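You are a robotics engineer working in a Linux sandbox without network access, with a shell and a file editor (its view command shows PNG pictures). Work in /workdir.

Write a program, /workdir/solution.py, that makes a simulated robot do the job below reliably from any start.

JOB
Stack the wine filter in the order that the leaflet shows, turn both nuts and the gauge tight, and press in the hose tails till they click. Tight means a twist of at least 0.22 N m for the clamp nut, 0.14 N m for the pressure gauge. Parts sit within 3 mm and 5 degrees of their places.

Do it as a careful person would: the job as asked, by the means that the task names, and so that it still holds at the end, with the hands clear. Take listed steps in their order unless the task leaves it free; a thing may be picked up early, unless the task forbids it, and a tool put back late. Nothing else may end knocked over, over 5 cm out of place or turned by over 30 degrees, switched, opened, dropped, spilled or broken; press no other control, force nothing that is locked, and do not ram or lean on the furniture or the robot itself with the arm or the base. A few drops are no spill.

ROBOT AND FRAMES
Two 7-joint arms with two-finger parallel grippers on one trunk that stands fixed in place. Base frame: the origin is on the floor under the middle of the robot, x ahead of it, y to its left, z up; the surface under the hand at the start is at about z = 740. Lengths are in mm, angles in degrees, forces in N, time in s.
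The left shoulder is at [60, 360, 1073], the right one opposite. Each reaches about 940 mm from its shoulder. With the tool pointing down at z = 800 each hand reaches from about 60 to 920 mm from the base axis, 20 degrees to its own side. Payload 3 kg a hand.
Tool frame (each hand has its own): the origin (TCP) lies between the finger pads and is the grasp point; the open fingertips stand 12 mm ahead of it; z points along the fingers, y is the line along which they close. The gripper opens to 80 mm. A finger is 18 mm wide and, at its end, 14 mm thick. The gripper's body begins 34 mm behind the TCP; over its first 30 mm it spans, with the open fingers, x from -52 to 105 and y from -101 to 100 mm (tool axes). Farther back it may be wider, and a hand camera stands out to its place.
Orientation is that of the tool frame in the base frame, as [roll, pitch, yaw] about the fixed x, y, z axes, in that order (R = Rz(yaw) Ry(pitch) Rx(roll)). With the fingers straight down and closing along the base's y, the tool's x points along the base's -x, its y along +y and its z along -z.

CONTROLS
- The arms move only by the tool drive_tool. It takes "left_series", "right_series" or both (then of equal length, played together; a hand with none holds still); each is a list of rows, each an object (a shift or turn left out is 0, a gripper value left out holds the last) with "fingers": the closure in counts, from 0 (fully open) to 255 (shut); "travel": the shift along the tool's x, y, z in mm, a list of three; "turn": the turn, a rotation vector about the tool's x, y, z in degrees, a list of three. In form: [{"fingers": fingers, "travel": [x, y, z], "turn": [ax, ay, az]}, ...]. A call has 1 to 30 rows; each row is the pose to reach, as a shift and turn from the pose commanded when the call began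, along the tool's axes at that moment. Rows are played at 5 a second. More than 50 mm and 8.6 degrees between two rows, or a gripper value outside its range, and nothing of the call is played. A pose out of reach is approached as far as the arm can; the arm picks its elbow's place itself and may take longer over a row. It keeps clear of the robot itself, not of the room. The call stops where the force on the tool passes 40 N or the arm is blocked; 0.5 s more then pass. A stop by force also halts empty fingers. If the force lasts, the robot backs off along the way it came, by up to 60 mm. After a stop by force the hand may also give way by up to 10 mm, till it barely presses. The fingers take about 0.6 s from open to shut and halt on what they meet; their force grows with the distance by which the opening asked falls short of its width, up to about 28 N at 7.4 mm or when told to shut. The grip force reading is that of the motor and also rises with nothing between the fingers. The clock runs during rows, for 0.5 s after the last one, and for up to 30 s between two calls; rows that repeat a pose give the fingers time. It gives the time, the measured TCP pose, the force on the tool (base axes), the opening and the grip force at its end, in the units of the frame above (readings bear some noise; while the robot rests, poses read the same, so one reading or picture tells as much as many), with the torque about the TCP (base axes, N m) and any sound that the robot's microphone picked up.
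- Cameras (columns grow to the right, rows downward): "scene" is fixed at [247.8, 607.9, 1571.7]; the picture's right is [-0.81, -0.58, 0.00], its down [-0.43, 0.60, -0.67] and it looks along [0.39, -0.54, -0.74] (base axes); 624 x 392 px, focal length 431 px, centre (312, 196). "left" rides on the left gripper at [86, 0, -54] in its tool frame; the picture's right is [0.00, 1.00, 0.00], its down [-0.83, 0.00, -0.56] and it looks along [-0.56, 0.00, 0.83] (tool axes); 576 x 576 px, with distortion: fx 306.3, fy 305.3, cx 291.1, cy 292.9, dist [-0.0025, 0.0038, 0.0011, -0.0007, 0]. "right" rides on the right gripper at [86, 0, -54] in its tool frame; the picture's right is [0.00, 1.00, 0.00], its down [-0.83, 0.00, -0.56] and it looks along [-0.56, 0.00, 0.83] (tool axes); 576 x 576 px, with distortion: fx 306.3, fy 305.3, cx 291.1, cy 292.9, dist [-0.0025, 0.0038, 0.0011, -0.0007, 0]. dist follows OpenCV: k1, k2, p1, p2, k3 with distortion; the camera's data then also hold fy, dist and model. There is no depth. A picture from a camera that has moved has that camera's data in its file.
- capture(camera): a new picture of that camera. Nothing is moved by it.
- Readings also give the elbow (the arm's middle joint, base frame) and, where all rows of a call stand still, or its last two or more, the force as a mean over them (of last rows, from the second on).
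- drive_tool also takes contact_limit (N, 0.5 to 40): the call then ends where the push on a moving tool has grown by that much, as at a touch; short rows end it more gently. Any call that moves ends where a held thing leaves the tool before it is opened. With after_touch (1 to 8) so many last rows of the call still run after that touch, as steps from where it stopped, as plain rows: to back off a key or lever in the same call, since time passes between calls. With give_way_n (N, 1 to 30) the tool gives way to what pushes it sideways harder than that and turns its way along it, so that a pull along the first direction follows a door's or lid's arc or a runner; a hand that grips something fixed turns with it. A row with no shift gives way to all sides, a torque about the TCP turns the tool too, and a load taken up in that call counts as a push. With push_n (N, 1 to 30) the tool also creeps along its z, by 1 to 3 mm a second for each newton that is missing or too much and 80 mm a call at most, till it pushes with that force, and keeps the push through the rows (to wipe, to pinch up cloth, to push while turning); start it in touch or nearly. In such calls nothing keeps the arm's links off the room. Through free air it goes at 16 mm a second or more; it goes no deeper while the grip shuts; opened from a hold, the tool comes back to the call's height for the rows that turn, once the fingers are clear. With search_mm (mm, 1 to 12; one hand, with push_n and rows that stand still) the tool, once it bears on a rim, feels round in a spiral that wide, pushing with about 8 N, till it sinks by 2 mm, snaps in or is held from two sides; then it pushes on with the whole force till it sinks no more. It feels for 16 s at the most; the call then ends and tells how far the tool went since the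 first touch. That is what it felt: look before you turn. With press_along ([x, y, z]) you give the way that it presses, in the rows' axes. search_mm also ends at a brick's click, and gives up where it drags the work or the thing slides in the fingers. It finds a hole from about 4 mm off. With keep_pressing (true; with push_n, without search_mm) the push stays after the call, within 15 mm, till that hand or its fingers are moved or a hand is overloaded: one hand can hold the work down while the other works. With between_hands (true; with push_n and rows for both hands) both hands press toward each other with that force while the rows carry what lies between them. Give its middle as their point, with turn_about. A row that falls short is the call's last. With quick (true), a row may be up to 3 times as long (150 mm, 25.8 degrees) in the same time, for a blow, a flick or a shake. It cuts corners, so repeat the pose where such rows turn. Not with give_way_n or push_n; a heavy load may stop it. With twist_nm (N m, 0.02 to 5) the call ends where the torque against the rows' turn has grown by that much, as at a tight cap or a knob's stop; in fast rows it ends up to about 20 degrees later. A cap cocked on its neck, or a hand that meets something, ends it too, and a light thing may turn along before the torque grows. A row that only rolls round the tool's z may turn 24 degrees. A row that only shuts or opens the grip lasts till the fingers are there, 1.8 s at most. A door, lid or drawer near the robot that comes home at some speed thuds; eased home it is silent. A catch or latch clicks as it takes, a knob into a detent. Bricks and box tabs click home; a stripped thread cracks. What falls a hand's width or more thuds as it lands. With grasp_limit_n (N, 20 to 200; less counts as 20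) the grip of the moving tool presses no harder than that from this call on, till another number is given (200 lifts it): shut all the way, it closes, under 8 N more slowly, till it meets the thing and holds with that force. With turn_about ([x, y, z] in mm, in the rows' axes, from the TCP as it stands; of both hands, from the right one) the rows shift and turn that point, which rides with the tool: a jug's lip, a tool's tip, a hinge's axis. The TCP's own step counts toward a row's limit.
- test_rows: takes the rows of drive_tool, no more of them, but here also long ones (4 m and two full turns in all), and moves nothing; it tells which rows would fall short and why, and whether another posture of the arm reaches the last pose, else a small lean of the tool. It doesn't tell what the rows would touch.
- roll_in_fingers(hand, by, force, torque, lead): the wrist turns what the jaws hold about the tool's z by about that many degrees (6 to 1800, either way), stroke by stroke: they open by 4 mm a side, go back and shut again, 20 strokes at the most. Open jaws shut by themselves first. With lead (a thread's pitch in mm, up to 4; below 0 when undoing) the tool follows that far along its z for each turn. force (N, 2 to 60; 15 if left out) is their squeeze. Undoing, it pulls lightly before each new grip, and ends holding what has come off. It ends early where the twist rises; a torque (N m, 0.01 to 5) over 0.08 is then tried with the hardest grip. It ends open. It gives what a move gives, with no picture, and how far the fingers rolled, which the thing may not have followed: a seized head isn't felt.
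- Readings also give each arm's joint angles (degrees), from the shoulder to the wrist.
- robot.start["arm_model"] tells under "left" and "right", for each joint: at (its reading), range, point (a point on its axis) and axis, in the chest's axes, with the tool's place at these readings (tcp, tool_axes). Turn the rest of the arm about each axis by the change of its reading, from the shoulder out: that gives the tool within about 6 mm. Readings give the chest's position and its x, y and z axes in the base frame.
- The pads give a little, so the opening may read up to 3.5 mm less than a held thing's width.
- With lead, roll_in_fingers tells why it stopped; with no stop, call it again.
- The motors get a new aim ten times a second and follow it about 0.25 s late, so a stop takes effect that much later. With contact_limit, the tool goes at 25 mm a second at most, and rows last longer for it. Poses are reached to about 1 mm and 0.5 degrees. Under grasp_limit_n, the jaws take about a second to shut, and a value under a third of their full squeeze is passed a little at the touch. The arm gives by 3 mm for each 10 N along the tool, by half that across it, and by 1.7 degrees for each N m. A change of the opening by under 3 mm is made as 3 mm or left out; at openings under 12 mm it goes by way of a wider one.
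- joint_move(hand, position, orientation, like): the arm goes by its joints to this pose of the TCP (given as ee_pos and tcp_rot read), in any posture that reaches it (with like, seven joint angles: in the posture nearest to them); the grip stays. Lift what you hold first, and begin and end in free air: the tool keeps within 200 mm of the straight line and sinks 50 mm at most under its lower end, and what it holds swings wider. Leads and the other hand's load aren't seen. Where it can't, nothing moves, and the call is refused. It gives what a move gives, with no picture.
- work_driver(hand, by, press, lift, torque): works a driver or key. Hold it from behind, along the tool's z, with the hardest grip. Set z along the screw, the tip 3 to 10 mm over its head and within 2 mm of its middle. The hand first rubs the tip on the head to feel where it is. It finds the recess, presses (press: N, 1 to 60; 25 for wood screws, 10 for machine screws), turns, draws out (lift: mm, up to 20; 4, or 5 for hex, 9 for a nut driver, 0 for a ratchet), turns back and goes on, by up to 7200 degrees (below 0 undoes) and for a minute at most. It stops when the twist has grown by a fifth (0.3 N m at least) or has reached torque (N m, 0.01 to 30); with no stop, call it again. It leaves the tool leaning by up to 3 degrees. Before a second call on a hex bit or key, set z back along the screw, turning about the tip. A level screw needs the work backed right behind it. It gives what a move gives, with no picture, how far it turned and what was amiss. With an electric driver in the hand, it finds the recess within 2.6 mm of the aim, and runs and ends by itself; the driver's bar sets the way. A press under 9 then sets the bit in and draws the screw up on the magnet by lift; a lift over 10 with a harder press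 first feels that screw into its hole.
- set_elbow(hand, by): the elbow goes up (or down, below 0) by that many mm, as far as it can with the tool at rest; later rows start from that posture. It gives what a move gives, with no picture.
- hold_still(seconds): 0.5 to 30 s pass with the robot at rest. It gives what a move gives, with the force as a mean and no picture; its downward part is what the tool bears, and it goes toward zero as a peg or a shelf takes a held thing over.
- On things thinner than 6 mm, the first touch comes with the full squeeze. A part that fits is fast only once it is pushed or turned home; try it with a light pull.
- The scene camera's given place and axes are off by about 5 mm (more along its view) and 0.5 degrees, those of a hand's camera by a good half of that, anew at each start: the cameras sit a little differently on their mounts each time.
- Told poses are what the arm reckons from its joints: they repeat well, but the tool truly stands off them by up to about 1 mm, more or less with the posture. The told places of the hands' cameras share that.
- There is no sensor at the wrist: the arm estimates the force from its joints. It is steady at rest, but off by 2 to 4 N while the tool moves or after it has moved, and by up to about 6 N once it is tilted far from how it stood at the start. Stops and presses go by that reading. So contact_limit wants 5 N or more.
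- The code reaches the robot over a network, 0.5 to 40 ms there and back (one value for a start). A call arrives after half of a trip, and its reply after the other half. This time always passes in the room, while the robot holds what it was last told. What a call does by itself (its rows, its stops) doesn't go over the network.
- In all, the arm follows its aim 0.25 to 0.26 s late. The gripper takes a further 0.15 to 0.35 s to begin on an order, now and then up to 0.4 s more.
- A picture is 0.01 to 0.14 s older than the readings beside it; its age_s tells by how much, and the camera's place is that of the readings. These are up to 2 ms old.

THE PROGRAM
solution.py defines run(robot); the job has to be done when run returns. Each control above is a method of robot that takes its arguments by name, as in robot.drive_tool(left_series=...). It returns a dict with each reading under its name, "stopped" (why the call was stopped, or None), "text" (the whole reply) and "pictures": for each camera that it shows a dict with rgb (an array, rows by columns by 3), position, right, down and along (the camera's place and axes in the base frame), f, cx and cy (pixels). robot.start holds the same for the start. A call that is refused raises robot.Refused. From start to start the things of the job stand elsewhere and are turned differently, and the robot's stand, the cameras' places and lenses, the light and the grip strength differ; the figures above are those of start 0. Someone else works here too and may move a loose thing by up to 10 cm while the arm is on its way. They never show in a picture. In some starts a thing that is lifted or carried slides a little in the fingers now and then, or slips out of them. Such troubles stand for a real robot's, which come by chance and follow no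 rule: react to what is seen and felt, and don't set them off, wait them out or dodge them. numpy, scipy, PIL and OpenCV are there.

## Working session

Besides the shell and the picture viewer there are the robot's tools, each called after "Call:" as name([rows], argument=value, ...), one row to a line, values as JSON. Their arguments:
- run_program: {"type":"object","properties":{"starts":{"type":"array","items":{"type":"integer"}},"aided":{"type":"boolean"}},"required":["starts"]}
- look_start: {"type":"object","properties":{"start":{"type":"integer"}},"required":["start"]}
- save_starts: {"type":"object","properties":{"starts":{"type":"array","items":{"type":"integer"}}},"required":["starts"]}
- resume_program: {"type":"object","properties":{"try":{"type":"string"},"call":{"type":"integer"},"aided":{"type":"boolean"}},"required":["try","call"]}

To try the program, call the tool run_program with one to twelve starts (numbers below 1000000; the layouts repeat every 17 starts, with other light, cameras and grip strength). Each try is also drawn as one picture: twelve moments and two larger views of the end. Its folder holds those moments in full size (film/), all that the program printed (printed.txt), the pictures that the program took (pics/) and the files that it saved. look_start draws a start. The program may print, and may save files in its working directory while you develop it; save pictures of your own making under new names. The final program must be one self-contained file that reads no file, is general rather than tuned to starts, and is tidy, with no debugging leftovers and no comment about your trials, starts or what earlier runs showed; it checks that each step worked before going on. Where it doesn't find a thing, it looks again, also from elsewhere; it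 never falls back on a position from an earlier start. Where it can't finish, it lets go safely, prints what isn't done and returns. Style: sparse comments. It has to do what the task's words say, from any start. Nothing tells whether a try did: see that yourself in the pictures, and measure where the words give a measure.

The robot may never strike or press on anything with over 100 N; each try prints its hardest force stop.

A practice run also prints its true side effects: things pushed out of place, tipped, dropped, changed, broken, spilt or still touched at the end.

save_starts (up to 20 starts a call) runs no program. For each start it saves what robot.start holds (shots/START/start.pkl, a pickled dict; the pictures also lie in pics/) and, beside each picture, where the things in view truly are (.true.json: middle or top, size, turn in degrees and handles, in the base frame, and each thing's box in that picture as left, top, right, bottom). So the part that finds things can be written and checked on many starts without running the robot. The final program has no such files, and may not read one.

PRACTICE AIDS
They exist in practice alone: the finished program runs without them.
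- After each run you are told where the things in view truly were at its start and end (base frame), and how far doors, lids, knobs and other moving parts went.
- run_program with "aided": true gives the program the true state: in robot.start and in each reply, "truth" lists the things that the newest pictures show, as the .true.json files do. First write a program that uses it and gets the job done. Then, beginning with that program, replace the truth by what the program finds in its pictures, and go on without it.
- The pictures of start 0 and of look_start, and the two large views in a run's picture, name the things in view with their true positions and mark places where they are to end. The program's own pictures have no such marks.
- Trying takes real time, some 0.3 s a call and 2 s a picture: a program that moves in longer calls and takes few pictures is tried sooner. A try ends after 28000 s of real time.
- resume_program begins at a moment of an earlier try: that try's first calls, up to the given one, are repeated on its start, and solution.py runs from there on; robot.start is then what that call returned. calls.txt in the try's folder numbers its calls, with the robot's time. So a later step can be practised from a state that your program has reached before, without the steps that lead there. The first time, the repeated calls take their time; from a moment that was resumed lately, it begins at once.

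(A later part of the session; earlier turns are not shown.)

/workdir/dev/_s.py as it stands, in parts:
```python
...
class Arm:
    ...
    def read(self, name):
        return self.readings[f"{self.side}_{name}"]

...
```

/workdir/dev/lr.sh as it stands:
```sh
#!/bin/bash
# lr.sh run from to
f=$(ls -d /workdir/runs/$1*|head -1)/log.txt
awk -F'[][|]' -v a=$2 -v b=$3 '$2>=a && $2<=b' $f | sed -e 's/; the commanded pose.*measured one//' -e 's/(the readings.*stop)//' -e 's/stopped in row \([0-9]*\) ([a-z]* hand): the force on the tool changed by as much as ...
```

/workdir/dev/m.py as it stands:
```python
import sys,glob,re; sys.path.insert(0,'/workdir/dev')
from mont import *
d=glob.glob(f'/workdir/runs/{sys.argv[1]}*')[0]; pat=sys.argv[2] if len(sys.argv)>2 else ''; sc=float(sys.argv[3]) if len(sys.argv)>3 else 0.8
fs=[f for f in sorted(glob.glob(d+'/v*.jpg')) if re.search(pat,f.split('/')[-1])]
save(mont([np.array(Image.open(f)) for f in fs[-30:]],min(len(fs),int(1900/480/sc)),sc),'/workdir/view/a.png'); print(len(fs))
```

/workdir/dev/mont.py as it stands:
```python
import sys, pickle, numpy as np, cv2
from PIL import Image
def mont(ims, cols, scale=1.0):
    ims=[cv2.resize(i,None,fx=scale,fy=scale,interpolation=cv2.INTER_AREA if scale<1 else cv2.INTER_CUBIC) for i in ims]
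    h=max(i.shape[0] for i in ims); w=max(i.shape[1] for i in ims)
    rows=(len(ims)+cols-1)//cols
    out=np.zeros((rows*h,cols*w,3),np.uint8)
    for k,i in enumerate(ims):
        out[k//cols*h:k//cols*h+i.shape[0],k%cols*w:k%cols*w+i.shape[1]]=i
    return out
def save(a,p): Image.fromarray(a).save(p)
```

```bash
cd /workdir && cat src/c_see.py
```

```text
# ---------------------------------------------------------------- pictures

class View:
    """A hand camera's picture, with the tool's pose and the camera's pose on the tool."""

    def __init__(self, picture, tool, opening, camera):
        self.rgb = np.ascontiguousarray(picture["rgb"])
        self.soft = cv2.GaussianBlur(self.rgb.astype(np.float32), (0, 0), 0.7)
        self.focal = np.array([picture["f"], picture.get("fy", picture["f"])])
        self.centre = np.array([picture["cx"], picture["cy"]])
        self.dist = np.array(picture.get("dist", np.zeros(5)), float)
        self.size = np.array(self.rgb.shape[1::-1])
        self.tool, self.opening, self.camera = tool, opening, camera
        self.colours = self.open = None

    @property
    def T(self):
        return self.tool @ self.camera.mount

    def pixels(self, Q):
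        depth = np.maximum(Q[..., 2], 1e-3)
        x, y = np.clip(Q[..., 0] / depth, -3, 3), np.clip(Q[..., 1] / depth, -3, 3)
        k1, k2, p1, p2, k3 = self.dist
        r = x * x + y * y
        s = 1 + r * (k1 + r * (k2 + r * k3))
        return np.stack([x * s + 2 * p1 * x * y + p2 * (r + 2 * x * x),
                         y * s + 2 * p2 * x * y + p1 * (r + 2 * y * y)], -1) * self.focal + self.centre

    def project(self, P):
        return self.pixels(carry(inv(self.T), P))

    def meet(self, uv, z):
        """Where the ray through a pixel comes down to the height z."""
        T = self.T
        ray = T[:3, :3] @ np.r_[(uv - self.centre) / self.focal, 1]
        return T[:3, 3] + ray * (z - T[2, 3]) / min(ray[2], -0.05)

    def scale(self, P):
        return self.focal[0] / max(carry(inv(self.T), P)[2], 20)

    def inside(self, uv, border):
        return ((uv > border) & (uv < self.size - border)).all(-1)

    def at(self, uv):
        uv = np.clip(np.rint(uv).astype(int), 0, self.size - 1)
        return uv[..., 1], uv[..., 0]

    def blank(self, shape, T, margin=3):
        """Takes the pixels that a shape covers out of the open ones."""
        for solid in shape.solids:
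            Q = carry(inv(self.T) @ T, lattice(*np.linspace(solid.lo, solid.hi, 7).T))
            if (Q[:, 2] > 15).any():
                hull = cv2.convexHull(np.rint(self.pixels(Q[Q[:, 2] > 15])).astype(np.int32))
                cv2.fillConvexPoly(self.open, hull, 0)
                cv2.polylines(self.open, [hull], True, 0, 2 * margin + 1)

    def classify(self):
        """Works out how well each pixel agrees with each of the paints."""
        if self.colours is not None:
            return
        self.open = np.pad(np.ones(self.size[::-1] - 6, np.uint8), 3)
        for shape, T in hand_parts(self.tool, self.opening)[:2] + [(Shape(PALM.solids[0]), self.tool)]:
            self.blank(shape, T)
        r, g, b = cv2.split(np.log(cv2.GaussianBlur(self.soft, (0, 0), 0.6) + 4) - self.camera.table)
        light, ruddy, warm = (r + g + b) / 3, r - g, (r + g) / 2 - b
        bare = ((np.abs(ruddy) < 0.03) & (np.abs(warm) < 0.04) & (light > -0.6) & (self.open > 0)).astype(np.float32)
        around = [cv2.blur(cv2.blur(image, (91, 91)), (91, 91)) for image in (bare * light, bare)]
        light -= np.maximum((around[0] - 0.005) / (around[1] + 0.05), -0.3)
        self.colours = np.ones((len(PAINTS), *light.shape), np.float32)
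        for agreement, bounds in zip(self.colours, PAINTS.values()):
            for value, (lo, hi), blur in zip((light, ruddy, warm), bounds, (0.2, 0.04, 0.04)):
                np.minimum(agreement, 0.5 + np.minimum(value - lo, hi - value) / blur, out=agreement)
        np.maximum(self.colours, 0, out=self.colours)

    def patches(self, paint, least):
        """The middles and radii, in pixels, of the patches of a paint."""
        mask = ndimage.binary_fill_holes((self.colours[PAINT_NUMBER[paint]] > 0.5) & (self.open > 0))
        depth = cv2.GaussianBlur(cv2.distanceTransform(mask.astype(np.uint8), cv2.DIST_L2, 5), (0, 0), 1)
        rows, columns = np.nonzero((depth == cv2.dilate(depth, np.ones((9, 9)))) & (depth > least))
        found = []
        for i in np.argsort(-depth[rows, columns]):
            uv = np.array([columns[i], rows[i]], float)
            if all(apart(uv, other) > radius for other, radius in found):
                found.append((uv, depth[rows[i], columns[i]]))
        return found

    def likeness(self, kind, T, shifts=np.zeros((1, 3)), spill_weight=0.8):
        """For each shift of a part: how well the colours agree with it, less the share of the pixels just round
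        it that have its main colour too; and how much of it is in the open."""
        shape, paint = kind.shape, kind.paints[0]
        seen, weight = shape.side_seen(carry(inv(T), self.T[:3, 3]))
        weight = weight * (0.25 + np.maximum(shape.normals[seen] @ T[2, :3], 0))
        uv, middle = self.project(carry(T, shape.points[seen])), carry(T, shape.middle)
        hull = cv2.convexHull(uv.astype(np.float32))[:, 0]
        hull = np.vstack([hull, hull[:1]])
        run = np.r_[0, np.cumsum(norm(np.diff(hull, axis=0)))]
        halo = np.stack([np.interp(np.linspace(0, run[-1], 40, endpoint=False), run, c) for c in hull.T], 1)
        out = unit(np.roll(halo, -1, 0) - np.roll(halo, 1, 0))[:, ::-1] * [1, -1]
        halo = halo + out * np.sign(((halo - uv.mean(0)) * out).sum()) * (2 + 3 * self.scale(middle))
        slide = (self.project(middle + shifts) - self.project(middle))[:, None]
        within, round_it = self.at(uv + slide), self.at(halo + slide)
        known = self.open[within] * weight
        agreement = (self.colours[(shape.paints[seen], *within)] * known).sum(1) / (known.sum(1) + 1e-6)
        spill = (self.colours[PAINT_NUMBER[paint]][round_it] * self.open[round_it]).sum(1)
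        return agreement - spill_weight * spill / (self.open[round_it].sum(1) + 1.0), known.sum(1) / weight.sum()

    def scan(self, kind, rest, spot, yaws, span):
        """The resting pose, within span of a spot, in which a part agrees best with the colours."""
        for _ in range(2):
            shifts = lattice(*[np.linspace(-span, span, 11)] * 2, [0])
            agreement, share = np.stack([self.likeness(kind, kind.resting(spot, rest, yaw), shifts) for yaw in yaws], 1)
            merit = agreement * np.minimum(share / 0.85, 1)
            i, k = np.unravel_index(merit.argmax(), merit.shape)
            if merit[i, k] < 0.33:
                return None
            spot, yaw, span = spot + shifts[k], yaws[i], span / 4
            yaws = yaws[i] + (yaws[1] - yaws[0]) * np.linspace(-0.6, 0.6, 5) if len(yaws) > 1 else yaws
        return kind.resting(spot, rest, yaw)

    def match(self, E, T, reach):
        """For the edge points E of a shape at T in the camera's frame: the nearest edges (or dark lines) in the
        picture, the normals there and how far each is to be trusted."""
        uv, dark = self.pixels(carry(T, E[:, :3])), E[:, 7] > 0
        if not len(E):
            return uv, uv, np.zeros(0)
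        normal = unit(self.pixels(carry(T, E[:, :3] + 0.1 * E[:, 3:6])) - uv)[:, ::-1] * [-1, 1]
        s = np.arange(-reach - 2.0, reach + 2.1, 0.5)
        line = uv[:, None] + s[:, None] * normal[:, None]
        aside = (normal[:, ::-1] * [-1.1, 1.1])[:, None]
        c = sum(cv2.remap(self.soft, (line + k * aside).astype(np.float32), None, cv2.INTER_CUBIC,
                          borderMode=cv2.BORDER_REPLICATE) for k in (-1, 0, 1)) / 3
        grey = c.mean(2)
        step = np.sqrt(((c[:, 5:-3] - c[:, 3:-5]) ** 2).mean(2))
        valley = np.maximum(grey[:, 1:-7] + grey[:, 7:-1] - 2 * grey[:, 4:-4], 0) / 2
        strength = np.where(dark[:, None], valley, step) * 10 / np.sqrt(np.abs(grey).mean(1, keepdims=True) + 10)
        offsets, before, mid, after = s[5:-5], strength[:, :-2], strength[:, 1:-1], strength[:, 2:]
        merit = np.where((mid >= before) & (mid > after), np.sqrt(mid) * np.exp(-(offsets / reach) ** 2), 0)
        i, k = np.arange(len(mid)), merit.argmax(1)
        a, b, c = before[i, k], mid[i, k], after[i, k]
        offset = offsets[k] + np.clip(0.25 * (a - c) / np.minimum(a - 2 * b + c, -1e-6), -0.25, 0.25)
        trust = E[:, 6] * np.clip((b - 1.5) / 6, 0, 1) * (merit[i, k] > 0) * (~dark | (reach < 3))
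        return uv + offset[:, None] * normal, normal, trust

    def shows_through(self, shape, T, behind):
        """The share that is seen of the edges that a shape at T would hide."""
        eye, seen, count = carry(inv(T), self.T[:3, 3]), 0.0, 0.0
        for i, (other, at) in enumerate(behind):
            E = self.visible_edges(other, at, behind[:i] + behind[i + 1:])
            E = E[shape.hides(carry(inv(T) @ at, E[:, :3]), eye, -1.5)]
            seen, count = seen + self.match(E, inv(self.T) @ at, 2)[2].sum(), count + E[:, 6].sum()
        return seen / max(count, 8)

    def visible_edges(self, shape, T, blockers):
        """T and the blockers' poses are in the base frame."""
        eye = self.T[:3, 3]
        E = shape.edges(carry(inv(T), eye))
        E = E[self.inside(self.project(carry(T, E[:, :3])), 8) & (E[:, 6] > 0)]
        E = E[~shape.hides(E[:, :3], carry(inv(T), eye))]
        for other, at in [*hand_parts(self.tool, self.opening)[:2], (Shape(PALM.solids[0]), self.tool), *blockers]:
            E = E[~other.hides(carry(inv(at) @ T, E[:, :3]), carry(inv(at), eye), 0.9)]
        return E


def fit_edges(sights, place, spread, reaches):
    """Finds the numbers x, of prior spread as given, that lay the shapes' edges on those in the pictures.

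    sights holds (view, shape, blockers); place(x) gives each shape's pose in its camera's frame.
    Returns x and, for each sight, the share of its edges that were met.
    """
    spread = np.asarray(spread, float)
    x = np.zeros(len(spread))

    def misses(x):
        return np.concatenate([((sight[0].pixels(carry(T, P)) - goal) * normal).sum(1)
                               for sight, T, (P, goal, normal, _) in zip(sights, place(x), marks)])

    for number, reach in enumerate(reaches):
        if number % 2 == 0:
            edges = [view.visible_edges(shape, view.T @ T, blockers) for (view, shape, blockers), T in zip(sights, place(x))]
        marks = [(E[:, :3], *sight[0].match(E, T, reach)) for sight, T, E in zip(sights, place(x), edges)]
        trust = np.concatenate([mark[3] for mark in marks])
        miss = misses(x)
        J = np.stack([(misses(x + 0.01 * e) - miss) / 0.01 for e in np.eye(len(x))], 1)
        step = np.zeros(len(x))
        for scale in np.geomspace(0.6 * reach, max(0.45, 0.2 * reach), 6):
            w = trust / (1 + ((miss + J @ step) / scale) ** 2) ** 2
            step = -np.linalg.solve(J.T @ (w[:, None] * J) + np.diag(spread ** -2), J.T @ (w * miss) + x / spread ** 2)
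        x = x + step
    met = np.split(trust * np.exp(-misses(x) ** 2), np.cumsum([len(E) for E in edges])[:-1])
    return x, [m.sum() / max(E[:, 6].sum(), 20) for m, E in zip(met, edges)]


def measure(views, shape, T, spread, blockers=(), reaches=(5, 3, 2, 1.5), axes=np.eye(4)):
    """The shape's pose near T, and the share of its edges met in each view; spread is along the given axes."""
    start, middle = inv(axes) @ T, carry(inv(axes) @ T, shape.middle)
    cameras = [inv(view.T) @ axes for view in views]
    x, met = fit_edges([(view, shape, blockers) for view in views],
                       lambda x: [camera @ nudged(start, x, middle) for camera in cameras], spread, reaches)
    return axes @ nudged(start, x, middle), met


class Camera:
    """What is learnt about a hand's camera: its pose on the tool and the log colour that the table has for it."""

    def __init__(self):
        self.mount, self.table = MOUNT, None

    def balance(self, views):
        spots = lattice(np.arange(350, 800, 10), np.arange(-550, 550, 10), [TABLE])
        seen = []
        for view in views:
            uv = view.project(spots)
            seen.append(np.log(view.soft[view.at(uv[view.inside(uv, 10) & (uv[:, 1] < 0.64 * view.size[1])])] + 4))
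        seen = np.vstack(seen)
        tint = seen - seen.mean(1, keepdims=True)
        usual = np.median(tint, axis=0)
        for limit in (0.08, 0.04, 0.03):
            bare = norm(tint - usual) < limit
            usual = np.median(tint[bare], axis=0)
        self.table = (usual + np.median(seen[bare].mean(1))).astype(np.float32)
```

```bash
cd /workdir && cat dev/evhand.py; cat dev/mkhand.py | head -30; sed -n 1,241p src/a_core.py | grep -n "^def \|^class " | tr '\n' ' '
```

```text
from rv import *
import _s,collections
from multiprocessing import Pool
_s.note=lambda *a:LOG.append(a); _s.show=lambda *a,**k:None; LOG=[]
cases=[c for c in pickle.load(open('hand.pkl','rb')) if re.search(sys.argv[1],c['kind'])]
class R: start={}
def mk(c):
    v=View.__new__(View); vars(v).update(c['view']); v.soft=cv2.GaussianBlur(v.rgb.astype(np.float32),(0,0),0.7); v.camera=Camera(); v.camera.mount,v.camera.table=c['mount'],c['table']; return v
def one(c):
    v=mk(c); j=Job(R); j.world.base=np.eye(4); k=KINDS[c['kind']]; j.load=Load(j.left,k,c['held'],k.width); ok=j.check_load(v)
    h=j.load.held; return h,carry(h,(0,0,k.grip))-carry(c['held'],(0,0,k.grip)),turn_of(h@inv(c['held'])),LOG[-1][3],LOG[-1][4]
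if __name__=='__main__':
    with Pool(2) as p: res=p.map(one,cases)
    pickle.dump(res,open('/tmp/res.pkl','wb'))
    for i,(c,(h,d,a,met,n)) in enumerate(zip(cases,res)):
        if norm(d)>1.6 or norm(a)>2.2 or met<0.4: print(i,c['run'][:3]+c['run'][-3:],c['call'],c['kind'],c['k'],d,a,round(met,2),n)
    D=np.array([np.r_[r[1],r[2],r[3]] for r in res]); print(len(res),'median',np.median(D,0),'mad',1.48*np.median(abs(D-np.median(D,0)),0))
# collects (view, kind, prior held) for each in-hand picture of the given runs
from rv import *
import os
cases=pickle.load(open('hand.pkl','rb')) if os.path.exists('hand.pkl') else []
done={c['run'] for c in cases}
def toolof(l):
    m=re.search(r'\[([-\d. ]+)\]y([-\d.]+)l\[([-\d. ]+)\]',l); return pose(np.array(m.group(1).split(),float),turn(np.r_[np.array(m.group(3).split(),float),0])@upright(float(m.group(2))))
for d in sorted(sum((glob.glob(f'/workdir/runs/{a}*') for a in sys.argv[1:]),[])):
    name=d.split('/')[-1]
    if name in done: continue
    r=Run(name); held=None; mid=None
    for l in r.log:
        c=int(l[1:].split('|')[0])
        if ' sized ' in l: kind=KINDS[re.search(r'sized (.*?) \[',l).group(1)]; slope=float(re.search(r'slope ([\d.]+)',l).group(1)); held=None; k=0
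        if ' laid ' in l: mid=np.array(re.search(r'laid \[([^]]*)',l).group(1).split(),float)
        if mid is not None and re.search(r'drive 1 (255|118) ',l):
            tool=toolof(l); w=r.world(c); ts=[t for t in w.loose if t.kind is kind and apart(t.middle,mid)<8]
            if ts and (slope<4 or abs(slope-90)<4):
                t=ts[0]; yaw=lean_and_yaw(tool)[1]; h=t.heading
                if kind.family=='tail' and abs(wrap(yaw-h,180))<8: h+=wrap(yaw-h,180)
                T=kind.resting(mid*[1,1,0]+[0,0,mid[2]-kind.rests[0][1]],kind.rests[0],h); held=inv(tool)@T; held=shifted(held,(0,-carry(held,(0,0,kind.grip))[1],0))
            mid=None
        if 'in hand' in l and held is not None:
            v=r.view(c); v.soft=None; cases.append(dict(run=name,call=c,kind=kind.name,held=held,k=k,view={a:b for a,b in vars(v).items() if a!='camera'},mount=v.camera.mount,table=v.camera.table)); k+=1
pickle.dump(cases,open('hand.pkl','wb')); print(len(cases))
21:def norm(v): 25:def unit(v): 29:def turn(vec): 33:def turn_of(R): 37:def pose(p=(0, 0, 0), R=None): 45:def flat(p, yaw=0.0): 49:def inv(T): 53:def carry(T, P): 57:def shifted(T, d): 61:def nudged(T, x, about=None): 68:def heading(v): 72:def way(angle): 76:def wrap(angle, period=360.0): 80:def between(a, b): 84:def square_to(v, axis): 88:def apart(a, b): 92:def aligning(a, b): 96:def lattice(*axes): 100:def first_good(tries, merit, enough): 131:class Prism: 143:def cylinder(r, z0, z1, paint, at=(0, 0)): 148:def block(xs, ys, zs, paint="grey"): 155:class Shape: 
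```

```bash
cd /workdir && for r in 159 160 164 168; do echo "== $r"; grep -n "SETBACK" runs/029_start$r/log.txt | cut -c1-120; done; grep -n "40 N\|passed" runs/029_start160/log.txt | cut -c1-260 | head
```

```text
== 159
414:[331|462] SETBACK the head plate isn't down in its place
654:[516|742] SETBACK the fingers missed the red tail
678:[535|837] SETBACK the left arm fell short
692:[547|883] SETBACK the fingers missed the red tail
727:[579|961] SETBACK the red tail isn't where it was
== 160
635:[500|666] SETBACK the right arm fell short
== 164
302:[245|322] SETBACK the yellow plate has moved
== 168
95:[83|127] SETBACK the blue plate has moved
142:[120|176] SETBACK the white disc isn't in the fingers as it should be
686:[543|734]     . r drive 7  {'contact_limit': 22} [ 547.5 -106.9  786.1]y-112.7l[ 55.59 -23.88] F [ 3.1 -2.8  1.7] [-0.52  0.56  0.7 ] w 20.70 32.80 q [ 13  31   5 131 121  48  16] stopped in row 6 (right hand): the force on the tool passed its limit at 40 
```

```bash
cd /workdir && dev/lr.sh 029_start159 306 345 190 | grep -v "test_\|drive 2 " ; echo; dev/lr.sh 029_start159 508 582 250 | grep -v "test_"
```

```text
[306|430] . l drive 4 122 [ 600.7 -158.7 809.6]y-135.3l[ 0.35 -0.21] F [-0.6 3.3 1.1] w 41.50 0.10 q [ 32 57 18 72 -19 54 -82] 
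[307|430] sized head plate [ 600.68 -159.07 752.57] slope 0.44 [0.73 0.8 ]
[307|430] laid [ 600.69 -158.99 752.75] [0.71 0.77]
[309|433] . l drive 3 {'contact_limit': 8} [ 600.2 -158.7 768.1]y-134.8l[-0. 0.14] F [-0.9 1.7 2.2] w 41.50 0.00 q [ 32 62 17 70 -19 52 -82] 
[310|434] . l drive 1 255 [ 600.1 -158.7 768. ]y-134.8l[-0. 0.14] F [-1.1 1. 2.4] w 23.50 38.40 q [ 32 62 17 70 -19 51 -82] 
[312|439] . l drive 18 [613.9 -0. 954.6]y-52.5l[-0.2 0.1] F [-0.8 0.3 -1.4] w 23.50 38.10 q [ 26 26 8 100 -4 54 -17] 
[313|439] in hand [-0.31 0.1 -0.19] [-0.03 -0.12 -0.02] 0.63 0.63
[313|439] base [612.79 0.05 739.75]r[ 0. -0. -0.05] moved [-0.48 0.19 -0.1 ] [0.77] 170.00
[314|441] . l drive 4 [612.9 0.5 920.6]y-52.5l[ 0.2 -0.1] F [-0.3 0.6 -1.6] w 23.50 38.10 q [ 27 29 7 101 -5 50 -16] 
[315|441] in hand [ 0. -0.01 0.01] [-0.03 0.05 -0.03] 0.63 0.63
[315|441] base [613.01 -0.3 739.8 ]r[-0.02 0.01 -0.03] moved [ 0.21 -0.36 0.06] [0.75] 162.50
[320|446] over [0.1 0. 2.08] [-0.08 0.22 0.28]
[321|449] . l drive 9 {'contact_limit': 7} [612.7 0.6 885. ]y-52.3l[-0.23 0.46] F [-2.1 4.2 -2.1] w 23.50 38.10 q [ 26 32 7 102 -5 47 -16] TOUCH 5; the commanded pose now lies on the row's l
[321|449] down [-0.2 0.8 25.38] [-0.2 0.38 -0.02]
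[322|451] . l drive 9 {'contact_limit': 13} [612.8 1. 882.8]y-52.4l[-0.37 0.48] F [-4.4 5.5 2.5] w 23.50 38.70 q [ 26 32 7 102 -5 46 -17] TOUCH 5; the commanded pose now lies on the row's li
[322|451] pushed [-0.1 1.2 23.18] [-0.34 0.4 -0.12]
[323|452] . l drive 1 154 [612.8 1. 882.9]y-52.4l[-0.43 0.55] F [-0.6 2.3 1.6] w 31.40 0.00 q [ 26 32 7 102 -5 46 -17] 
[324|454] . l drive 5 [612.9 -0.4 932.7]y-52.4l[-0.12 0.16] F [-0.2 1.7 1.3] w 31.40 0.00 q [ 26 28 8 101 -4 52 -17] 
[325|454] base [612.88 -0.5 739.72]r[-0.02 0. -0.05] moved [-0.13 -0.19 -0.08] [0.72] 165.90
[325|454] placed head plate [-0.24 -0.47 21.7 ] [-1.09 3.15 0.23] [0.24 0.24 0.25 0.29] 0.60 through 0.08 [0.93]
[325|454] absent spacer 0.32 through 0.30 [0.72]
[327|458] . l drive 12 0 [596.1 -0.8 947.5]y0.3l[ -0.05 -10. ] F [0.1 2. 1.5] w 80.00 0.00 q [ 37 21 -2 111 -8 40 41] 
[328|458] base [613.06 -0.26 739.87]r[ 0.01 0. -0.11] moved [0.18 0.23 0.15] [0.73] 176.40
[328|458] placed head plate [-0.49 -0.65 22.98] [-2.05 4.53 0.43] [0.13 0.13 0.14 0.28] 0.82 through 0.06 [0.87]
[328|458] absent spacer 0.22 through 0.09 [0.69]
[330|462] . l drive 13 0 [605. -14.6 948.5]y60.0l[ 8.66 -5. ] F [-1.6 2.4 0.9] w 80.00 0.00 q [ 47 28 -12 99 -6 55 100] 
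[331|462] base [613.09 -0.41 739.95]r[-0.02 -0.01 -0.14] moved [ 0.02 -0.15 0.08] [0.67] 163.90
[331|462] placed head plate [-0.27 -0.57 22.99] [-1.89 4.51 0.4 ] [0.19 0.19 0.19 0.2 ] 0.64 through 0.06 [0.9]
[331|462] absent spacer 0.17 through 0.00 [0.75]
[331|462] SETBACK the head plate isn't down in its place
[331|462] PLAN head plate 6.14 right [613.26 0.18 867.93]y74.9l[0. 0.] {'width': 58.0, 'lift': 0.0, 'gap': 9.0, 'skew': 0.0, 'short': 0.0, 'aside': 0.0, 'opening': 76.0} [0. 0. 1.] None [613
[332|466] . l drive 15 [ 399.7 520.4 1059.8]y-0.2l[ 0.1 -0.1] F [-0.7 1.9 1.1] w 80.00 0.10 q [ 21 -40 -42 148 -29 66 -2] 
[335|471] . r drive 17 13 [613.7 -0.6 982.6]y74.6l[-0.07 0.12] F [-0.7 -1.6 0.2] w 75.80 0.10 q [ 16 25 19 98 -10 58 -36] 
[337|473] . r drive 4 13 [613.4 0.1 910.1]y75.2l[ 0. -0.] F [-1.5 -3.2 -1.5] w 75.80 0.10 q [ 17 31 18 101 -12 50 -35] 
[338|473] sized head plate [613.09 0.63 867.69] slope 5.05 [0.75 0.62]
[338|473] laid [613.09 0.63 867.69] [0.75 0.62]
[340|476] . r drive 3 {'contact_limit': 8} [612.8 0.7 869.7]y74.7l[ 0. -0.] F [-1.3 -2.3 -0.7] w 75.80 0.10 q [ 18 35 17 102 -14 46 -33] 
[341|478] . r drive 1 255 [612.9 0.6 869.2]y74.7l[ 0. -0.] F [-1.5 -1.9 -0.7] w 57.80 37.30 q [ 18 35 17 101 -14 46 -33] 
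[342|480] . r drive 4 [613.2 0.2 956.1]y74.8l[ 2.9 -0.79] F [-2.3 -3.2 -5. ] w 57.80 37.60 q [ 15 26 20 102 -9 51 -37] 
[343|480] in hand [ 0.29 -0.24 -0.3 ] [ 2.2 -0.07 0.34] 0.63 0.48
[343|480] base [613.13 0.16 739.98]r[-0. 0.01 -0.03] moved [0.04 0.57 0.03] [0.77] 168.00
[344|482] . r drive 5 [613.3 -0.4 907.5]y74.9l[3.85 0.82] F [-1.5 -2.7 -3.4] w 57.80 37.90 q [ 14 31 20 103 -9 47 -37] 
[345|482] in hand [ 0. -0.03 -0. ] [ 0.21 -0.06 -0.03] 0.64 0.64
[345|482] base [612.87 -0.08 740.02]r[-0.01 0.01 0.08] moved [-0.26 -0.24 0.05] [0.77] 155.80

[509|733] . l drive 4 134 [711.5 35. 797.7]y27.2l[-13.76 26.77] F [-0.5 0.7 2.1] w 38.30 0.10 q [12 75 22 40 1 87 49] 
[510|733] sized red tail [715.7 36.55 752.36] slope 92.15 [0.62 0.64]
[510|733] laid [716.2 36.77 750.83] [0.61 0.58]
[511|734] . l drive 2 [711.9 34.7 780.7]y27.2l[-13.76 26.77] F [-0.6 1.6 -0.2] w 38.30 0.10 q [13 78 22 37 1 87 48] 
[512|735] . l drive 2 [712.7 35. 775.3]y27.2l[-13.76 26.77] F [-0.6 0.4 0.9] w 38.30 0.00 q [13 80 22 34 1 88 48] 
[513|737] . l drive 3 {'contact_limit': 8} [711.3 35.7 756.7]y27.2l[-13.76 26.77] F [0.2 0.6 1.3] w 38.30 0.00 q [14 83 21 31 1 88 48] 
[514|740] . l drive 5 144 [711.3 35.7 756.7]y27.2l[-13.76 26.77] F [0.2 0.6 1.3] w 25.40 22.10 q [14 83 21 31 1 88 48] 
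[515|741] . l drive 1 255 [711.3 35.7 756.7]y27.2l[-13.76 26.77] F [0.3 0.6 1.2] w 25.10 36.90 q [14 83 21 31 1 88 48] 
[516|742] . l drive 1 134 [711.3 35.7 756.7]y27.2l[-13.76 26.77] F [0.2 0.6 1.2] w 38.20 0.10 q [14 83 21 31 1 88 48] 
[516|742] SETBACK the fingers missed the red tail
[517|743] . l drive 3 [714.2 33.5 873.7]y31.9l[-15.97 25.16] F [ 1.1 1.6 -0.7] w 38.20 0.00 q [10 64 22 50 4 86 54] 
[518|744] . l drive 2 [714.9 33.5 955.1]y31.9l[-15.97 25.16] F [-0.4 1.2 0. ] w 38.20 0.00 q [10 60 23 44 5 94 56] 
[520|750] . l drive 19 0 [719. 28.4 989.9]y-65.1l[13.34 6.41] F [-0.5 2.4 1.3] w 80.00 0.00 q [ 19 55 22 47 -26 94 -30] 
[523|755] . l drive 22 0 [719.8 43.9 989.9]y65.2l[-13.84 6.28] F [-0.5 0.9 1.1] w 80.00 0.00 q [12 39 14 76 7 67 86] 
[524|755] world: leaflet [825. -30. 744.]r[ 3.4 -59.93 5.89] tray [ 641.04 -334.84 738.88]r[-0.01 0.01 -0.1 ]
[524|755] green tail [ 670.72 -476.24 750.8 ] 90 0.68
[524|755] red tail [716.24 35.19 750.8 ] 90 0.61
[524|755] PLAN red tail 70.59 left [711.92 36.28 754.58]y159.6l[3.49 9.37] {'width': 21.6, 'lift': 0.0, 'gap': 4.0, 'skew': -24.0, 'short': 0.0, 'aside': 0.0, 'opening': 37.9} [0. 0. 1.] None [396.57 -3.43 754.58]y-135.0l[-7.07 7.07] stopover [382.32
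[526|781] . l drive 15 [ 400.9 520.4 1062.5]y-0.2l[ 0.2 -0.1] F [0. 1.5 0.8] w 80.00 0.00 q [-18 -30 -7 150 -4 60 -22] 
[527|782] . l joint 1 {'position': [400.0, 520.0, 1060.0], 'like': [-25.20112364547507, -30.0, 0.0, 140.0, 0.0, 70.0, -25.201123645475064], 'orientation': [180.0, 0.0, 180.0]} [ 400.6 519.5 1060.4]y-0.2l[ 0.2 -0.1] F [0. 2. 1.] w 80.00 0.00 q [-18 -3
[528|782] PLAN red tail 73.00 right [711.92 36.28 754.58]y159.6l[3.49 9.37] {'width': 21.6, 'lift': 0.0, 'gap': 4.0, 'skew': -24.0, 'short': 0.0, 'aside': 0.0, 'opening': 37.9} [0. 0. 1.] None [396.57 -3.43 754.58]y-135.0l[-7.07 7.07] stopover [382.3
[530|806] . r joint 1 {'position': [400.0, -520.0, 1060.0], 'like': [-25.20112364547507, -30.0, 0.0, 140.0, 0.0, 70.0, -25.201123645475064], 'orientation': [180.0, 0.0, 180.0]} [ 399.9 -520.2 1059.7]y0.1l[ 0.1 -0.2] F [-0.8 -0.9 -0.6] w 56.30 0.10 q 
[531|806] PLAN red tail 89.15 left [714.85 58.23 755.55]y-8.4l[ 2.92 19.79] {'width': 21.6, 'lift': 0.0, 'gap': 4.0, 'skew': -12.0, 'short': 0.0, 'aside': 1.0, 'opening': 80.0} [ 0.34 -0.05 0.94] None [400. 4.85 755.55]y-90.0l[20. -0.] stopover [400.
[534|837] . l joint 1 {'position': [400.0, 520.0, 1060.0], 'like': [-25.20112364547507, -30.0, 0.0, 140.0, 0.0, 70.0, -25.201123645475064], 'orientation': [180.0, 0.0, 180.0]} [ 400.6 519.5 1060.5]y-0.2l[ 0.2 -0.1] F [0.1 2.1 0.8] w 80.00 0.10 q [-18
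[535|837] SETBACK the left arm fell short
[535|837] PLAN red tail 91.52 left [712.09 33.57 759.08]y-152.4l[-4.63 8.86] {'width': 21.6, 'lift': 4.5, 'gap': 4.0, 'skew': 24.0, 'short': 0.0, 'aside': 0.0, 'opening': 37.9} [0. 0. 1.] None [401.08 -4.85 759.01]y-89.3l[-10.03 7.42] stopover [400. 
[538|874] . l drive 25 134 [712.9 34.5 874.6]y-152.1l[-5.04 8.87] F [0.1 1.2 1. ] w 38.30 0.00 q [ 14 50 15 73 -3 64 -126] 
[540|875] . l drive 4 134 [711.2 33.6 801.5]y-152.4l[-4.41 8.87] F [ 0.1 1.4 -0.1] w 38.30 0.10 q [ 15 57 14 72 -5 59 -126] 
[541|875] sized red tail [715.61 35.33 751.08] slope 90.84 [0.65 0.69]
[541|875] laid [715.65 35.28 750.91] [0.64 0.66]
[542|876] . l drive 2 [711.8 33.6 782.8]y-151.9l[-4.85 9.09] F [-1. 1.8 0.7] w 38.30 0.00 q [ 15 59 14 70 -5 58 -126] 
[543|877] . l drive 2 [711.7 33.5 778. ]y-151.9l[-4.85 9.09] F [-0.5 2.4 0.3] w 38.30 0.10 q [ 15 59 14 70 -5 58 -126] 
[544|879] . l drive 3 {'contact_limit': 8} [711.5 34.1 759.4]y-151.9l[-4.85 9.09] F [-0.5 1.4 0.8] w 38.30 0.00 q [ 15 62 14 69 -5 57 -126] 
[545|880] . l drive 5 144 [711.4 34.1 759.4]y-151.9l[-4.85 9.09] F [-0.5 1.4 0.8] w 25.30 24.00 q [ 15 62 14 69 -5 57 -126] 
[546|882] . l drive 1 255 [711.4 34.1 759.4]y-151.9l[-4.85 9.09] F [-0.5 1.5 0.7] w 25.10 37.50 q [ 15 62 14 69 -5 57 -126] 
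[547|883] . l drive 1 134 [711.4 34.1 759.4]y-151.9l[-4.85 9.09] F [-0.6 1.5 0.8] w 38.20 0.10 q [ 15 62 14 69 -5 56 -126] 
[547|883] SETBACK the fingers missed the red tail
[548|884] . l drive 3 [712.6 34.3 873.8]y-151.9l[-4.88 8.5 ] F [-1.7 2. 0.4] w 38.20 0.00 q [ 15 50 14 73 -3 64 -126] 
[549|885] . l drive 2 [713. 34.3 955. ]y-151.9l[-4.88 8.5 ] F [-1.4 1.7 0.4] w 38.20 0.10 q [ 15 44 15 70 -2 72 -125] 
[551|889] . l drive 15 0 [717.4 27.1 990.6]y-80.3l[14.57 2.59] F [-0.4 2.3 1.9] w 80.00 0.10 q [ 32 48 -3 56 -9 85 -49] 
[554|895] . l drive 24 0 [719.5 42.7 989.5]y65.0l[-13.69 6.38] F [-0.3 2. -0.3] w 80.00 0.20 q [ 34 40 -17 74 27 71 76] 
[555|895] world: leaflet [825. -30. 744.]r[ 3.4 -59.93 5.89] tray [ 639.75 -331.95 740.02]r[-0.01 -0.01 -0.37]
[555|895] green tail [ 670.72 -476.24 750.8 ] 90 0.68
[555|895] red tail [716.85 34.52 750.8 ] 90 0.67
[555|895] PLAN red tail 116.25 right [712.02 34.13 759.08]y172.5l[1.3 9.92] {'width': 21.6, 'lift': 4.5, 'gap': 4.0, 'skew': -12.0, 'short': 0.0, 'aside': 0.0, 'opening': 32.8} [0. 0. 1.] None [401.08 4.85 759.01]y89.3l[10.03 7.42] stopover [400. 25.
[556|928] . l drive 15 [ 399.3 519. 1062. ]y-0.0l[0.3 0.1] F [-0.5 1.6 0.2] w 80.00 0.00 q [ 16 -38 -37 149 -24 65 -5] 
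```

```bash
cd /workdir && python dev/m.py 029_start159 '_(3[0-4][0-9]|5[0-9][0-9])_(pick|hover|placed)' 0.62
```

```text
17
```

View /workdir/view/a.png

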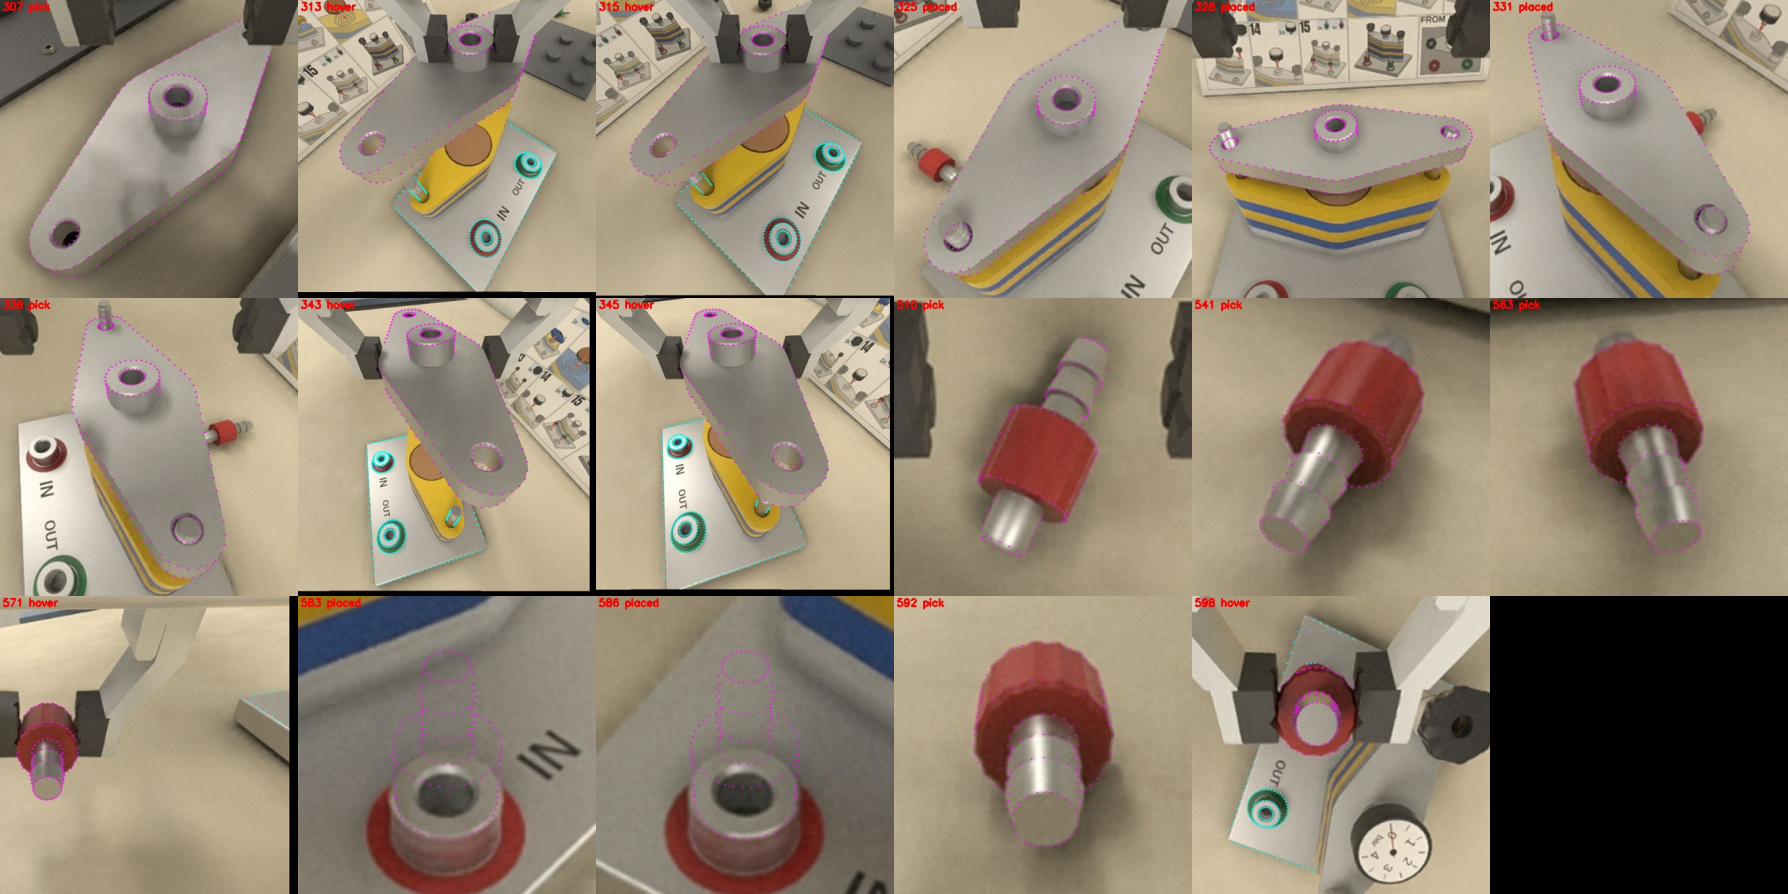

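```bash
cd /workdir && python - <<'EOF'
import glob,re
for d in sorted(glob.glob('runs/02[2-9]*')):
    try: L=open(d+'/log.txt').read().splitlines()
    except: continue
    kind=None;out=[]
    for l in L:
        m=re.search(r'PLAN (.*?) [\di]',l)
        if m: kind=m.group(1)
        m=re.search(r'\]   (down|pushed|searched) \[([^]]*)\]',l)
        if m and kind and 'plate' in kind:
            z=float(m.group(2).split()[2]); out.append(f"{m.group(1)[0]}{z:.0f}")
    print(d[5:],' '.join(out))
EOF
dev/lr.sh 029_start160 494 502 260; dev/lr.sh 029_start168 110 135 200 | grep -v test_
```

```text
022_start103 d0 d0 d0 d0 d-0
022_start104 d1 d15 p15
022_start107 d0 d15 p15
022_start114 d-0 d15 p15
023_start122 d0 d0 d0 d0 d-0
023_start123 d1 d0 d0 d0 d0
023_start125 d1 d-0 d0 d0 d0
023_start126 d1 d1 d1 d1 d0
023_start127 d0 d0 d0 d1 d0
023_start128 d0 d0 d-1 d0
023_start129 d0 d0 d0 d0 d0
023_start130 d0 d0 d0 d0 d-0
023_start132 d0 d0 d0 d50 p0 d28 p23 d0
023_start133 d0 d0 d0 d61 p1 d-0
023_start134 d0 d0 d0 d0 d-0
023_start135 d1 d1 d1 d1 d0
024_start138 
024_start139 
024_start141 
024_start142 
024_start143 
024_start144 
024_start145 
024_start147 
024_start148 
024_start149 
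024_start150 
024_start151 
025_start156 d0 d0 d0 d-0 d0
025_start158 d0 d0 d0 d0 d0
025_start162 d0 d0 d0 d0 d0
025_start166 d0 d0 d0 d0 d0
026_start156 
027_start156 
028_start156 
029_start155 d1 d1 d1 d1 d-0
029_start159 d1 d-0 d0 d0 d25 p23 d0
029_start160 d0 d0 d0 d-0 d0
029_start161 d1 d0 d0 d1 d0
029_start164 d0 d0 d0 d0 d-0
029_start165 d0 d0 d0 d1 d0
029_start167 d0 d0 d0 d0 d1
029_start168 d0 d0 d0 d0 d0
[494|655] . r drive 2 [ 777.9 -472.6 779.8]y67.7l[ 27.97 -11.64] F [ 0.4 -1.2 0.8] w 29.20 0.00 q [ -23 54 12 83 30 44 -106] 
[495|656] . r drive 3 {'contact_limit': 8} [ 777.9 -472.5 761.2]y67.7l[ 27.97 -11.64] F [0.5 0. 2.3] w 29.20 0.10 q [ -23 57 12 82 30 43 -107] 
[496|658] . r drive 1 255 [ 776.7 -472.8 761.4]y67.7l[ 28.03 -11.5 ] F [-0.4 1.2 3.1] w 20.70 33.00 q [ -23 57 12 82 30 43 -107] 
[497|658] . r test_ 23 [ 776.7 -472.8 761.4]y67.7l[ 28.03 -11.5 ] F [-0.4 1.2 3.1] w 20.70 33.00 q [ -23 57 12 82 30 43 -107] {'every row is in reach': ''}
[498|664] . r drive 25 [539. -98.6 952.3]y179.4l[ -0.79 -60.4 ] F [ 0.6 -2.3 1.9] w 20.70 33.00 q [ 103 39 -59 148 37 -31 -157] 
[499|664] in hand [-0.62 0.65 -0.72] [ 0. -0.19 0.06] 0.70 0.59
[499|664] base [614.28 -50.99 740.21]r[ 0. 0. -0.35] moved [ 1.75 -2.74 0.05] [0.85] 68.50
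[500|666] . r drive 7 [ 538.5 -101.7 866.2]y179.6l[ -0.71 -60.1 ] F [-1.3 -1.9 1.3] w 20.70 32.80 q [107 69 -68 148 -3 -33 -99] {'right hand out of reach, approached as far as the arm can': 'row 3 (row 3: joint 6 at its end (1 is at the shoulder); short by 20.
[500|666] SETBACK the right arm fell short
[501|667] . r drive 2 [ 538.8 -101.3 955.3]y179.5l[ -0.81 -59.9 ] F [-0.5 -0.9 -1. ] w 20.70 33.30 q [ 114 56 -81 152 -12 -26 -106] 
[502|667] . r test_ 22 [ 538.8 -101.3 955.3]y179.5l[ -0.81 -59.9 ] F [-0.5 -0.9 -1. ] w 20.70 33.30 q [ 114 56 -81 152 -12 -26 -106] {'every row is in reach': ''}
[110|165] . l drive 12 48 [ 614.9 -100.6 879.7]y-44.9l[ 0.07 -0.07] F [-0.9 0.7 -0.8] w 65.70 0.00 q [ 22 45 23 83 -20 56 5] 
[112|168] . l drive 4 48 [613.8 -98.9 805.5]y-44.9l[ 0.07 -0.07] F [-0.6 0.9 -1.4] w 65.70 0.00 q [ 24 52 20 83 -21 49 6] 
[113|168] sized white disc [614.35 -99.85 759.4 ] slope 0.26 [0.69 0.84]
[113|168] laid [614.42 -99.92 759.27] [0.69 0.85]
[114|169] . l drive 2 [ 614. -100. 788.3]y-44.9l[0.14 0. ] F [ 0. 2.2 -1.4] w 65.70 0.00 q [ 24 54 20 82 -22 48 6] 
[115|170] . l drive 2 [ 614.7 -100.2 783.7]y-44.9l[ 0.07 -0.07] F [-0.4 0.5 -2.4] w 65.70 0.10 q [ 24 55 20 81 -22 48 6] 
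[116|172] . l drive 3 {'contact_limit': 8} [ 614.4 -100.6 763.4]y-44.9l[ 0.07 -0.07] F [-0.8 1. -3. ] w 65.70 0.00 q [ 25 57 19 80 -22 46 6] 
[117|173] . l drive 1 118 [ 614.4 -100.8 763.6]y-44.9l[-0.14 0.14] F [-0.3 0.3 -4.5] w 45.90 18.10 q [ 25 57 19 80 -22 46 6] 
[119|176] . l drive 15 [613.2 200.7 954.7]y-45.3l[0.21 0.07] F [-1. 1.4 -1.6] w 45.90 18.10 q [ -6 14 22 120 -7 48 -24] 
[120|176] in hand [-0.27 0.02 -0.21] [-0.04 0.77 0. ] 0.29 0.29
[120|176] SETBACK the white disc isn't in the fingers as it should be
[122|181] . l drive 15 [400.7 -0.6 795.6]y-45.3l[ 0.14 -0. ] F [-0.5 1.7 0.1] w 45.90 17.90 q [ 17 26 26 136 -28 24 22] 
[123|181] in hand [-0.09 0.14 -0.08] [-0.01 -0.35 -0. ] 0.23 0.23
[124|185] . l drive 11 {'contact_limit': 7} [401.4 -0.7 757.2]y-45.3l[ 0.14 -0. ] F [-1.5 -0.7 -2. ] w 45.90 17.90 q [ 21 31 20 134 -33 20 25] 
[125|186] . l drive 1 80 [401.4 -0.7 757.2]y-45.3l[ 0.14 -0. ] F [-1.4 -0.7 -1.8] w 54.90 0.10 q [ 21 31 20 134 -33 20 25] 
[126|187] . l drive 2 [400.3 -0.2 806.8]y-45.3l[ 0.14 -0. ] F [ 0.6 1.3 -2.7] w 54.90 0.00 q [ 16 24 27 136 -26 25 20] 
[128|191] . l drive 15 0 [596.4 199.6 898.5]y-0.1l[ -0.32 -10.1 ] F [-0.3 -1.5 -0.7] w 79.80 0.00 q [ -4 15 20 132 -17 25 30] 
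[129|191] base [612.96 200.21 740.09]r[ 0.03 -0.03 -0.22] moved [ 0.07 -0.1 -0.16] [0.73] 214.60
[129|191] placed white disc [-0.47 0.05 7. ] [ 1.97 -0.11 -0. ] [0. 0. 0. 0.] 0.00 through 0.70 [0.]
[129|191] absent yellow plate 0.00 through 0.00 [0.]
[131|195] . l drive 15 0 [604.7 186.5 898.6]y60.2l[ 8.68 -4.97] F [-0.4 0.5 -0.8] w 79.80 0.00 q [ 3 18 16 123 -24 40 97] 
[132|195] base [612.66 200.1 740.22]r[-0.01 0.01 -0.26] moved [-0.31 -0.11 0.14] [0.72] 205.50
[132|195] placed white disc [-0.1 -0.16 8.17] [-0.25 0.09 -0. ] [0. 0. 0. 0.] 0.00 through 0.66 [0.]
[132|195] absent yellow plate 0.00 through 0.96 [0.]
[132|195] PLAN white disc 5.30 left [400. 0. 753.2]y-90.0l[0. 0.] {'width': 47.0, 'lift': 0.0, 'gap': 9.0, 'skew': 0.0, 'short': 0.0, 'aside': 0.0, 'opening': 65.0} [0. 0. 1.] None [612.67 200.11 807.
[135|202] . l drive 25 48 [399.6 0.1 867.9]y-90.2l[0. 0.1] F [ 0.5 1.5 -3.2] w 64.80 0.10 q [ 11 14 34 138 -15 31 -33] 
```

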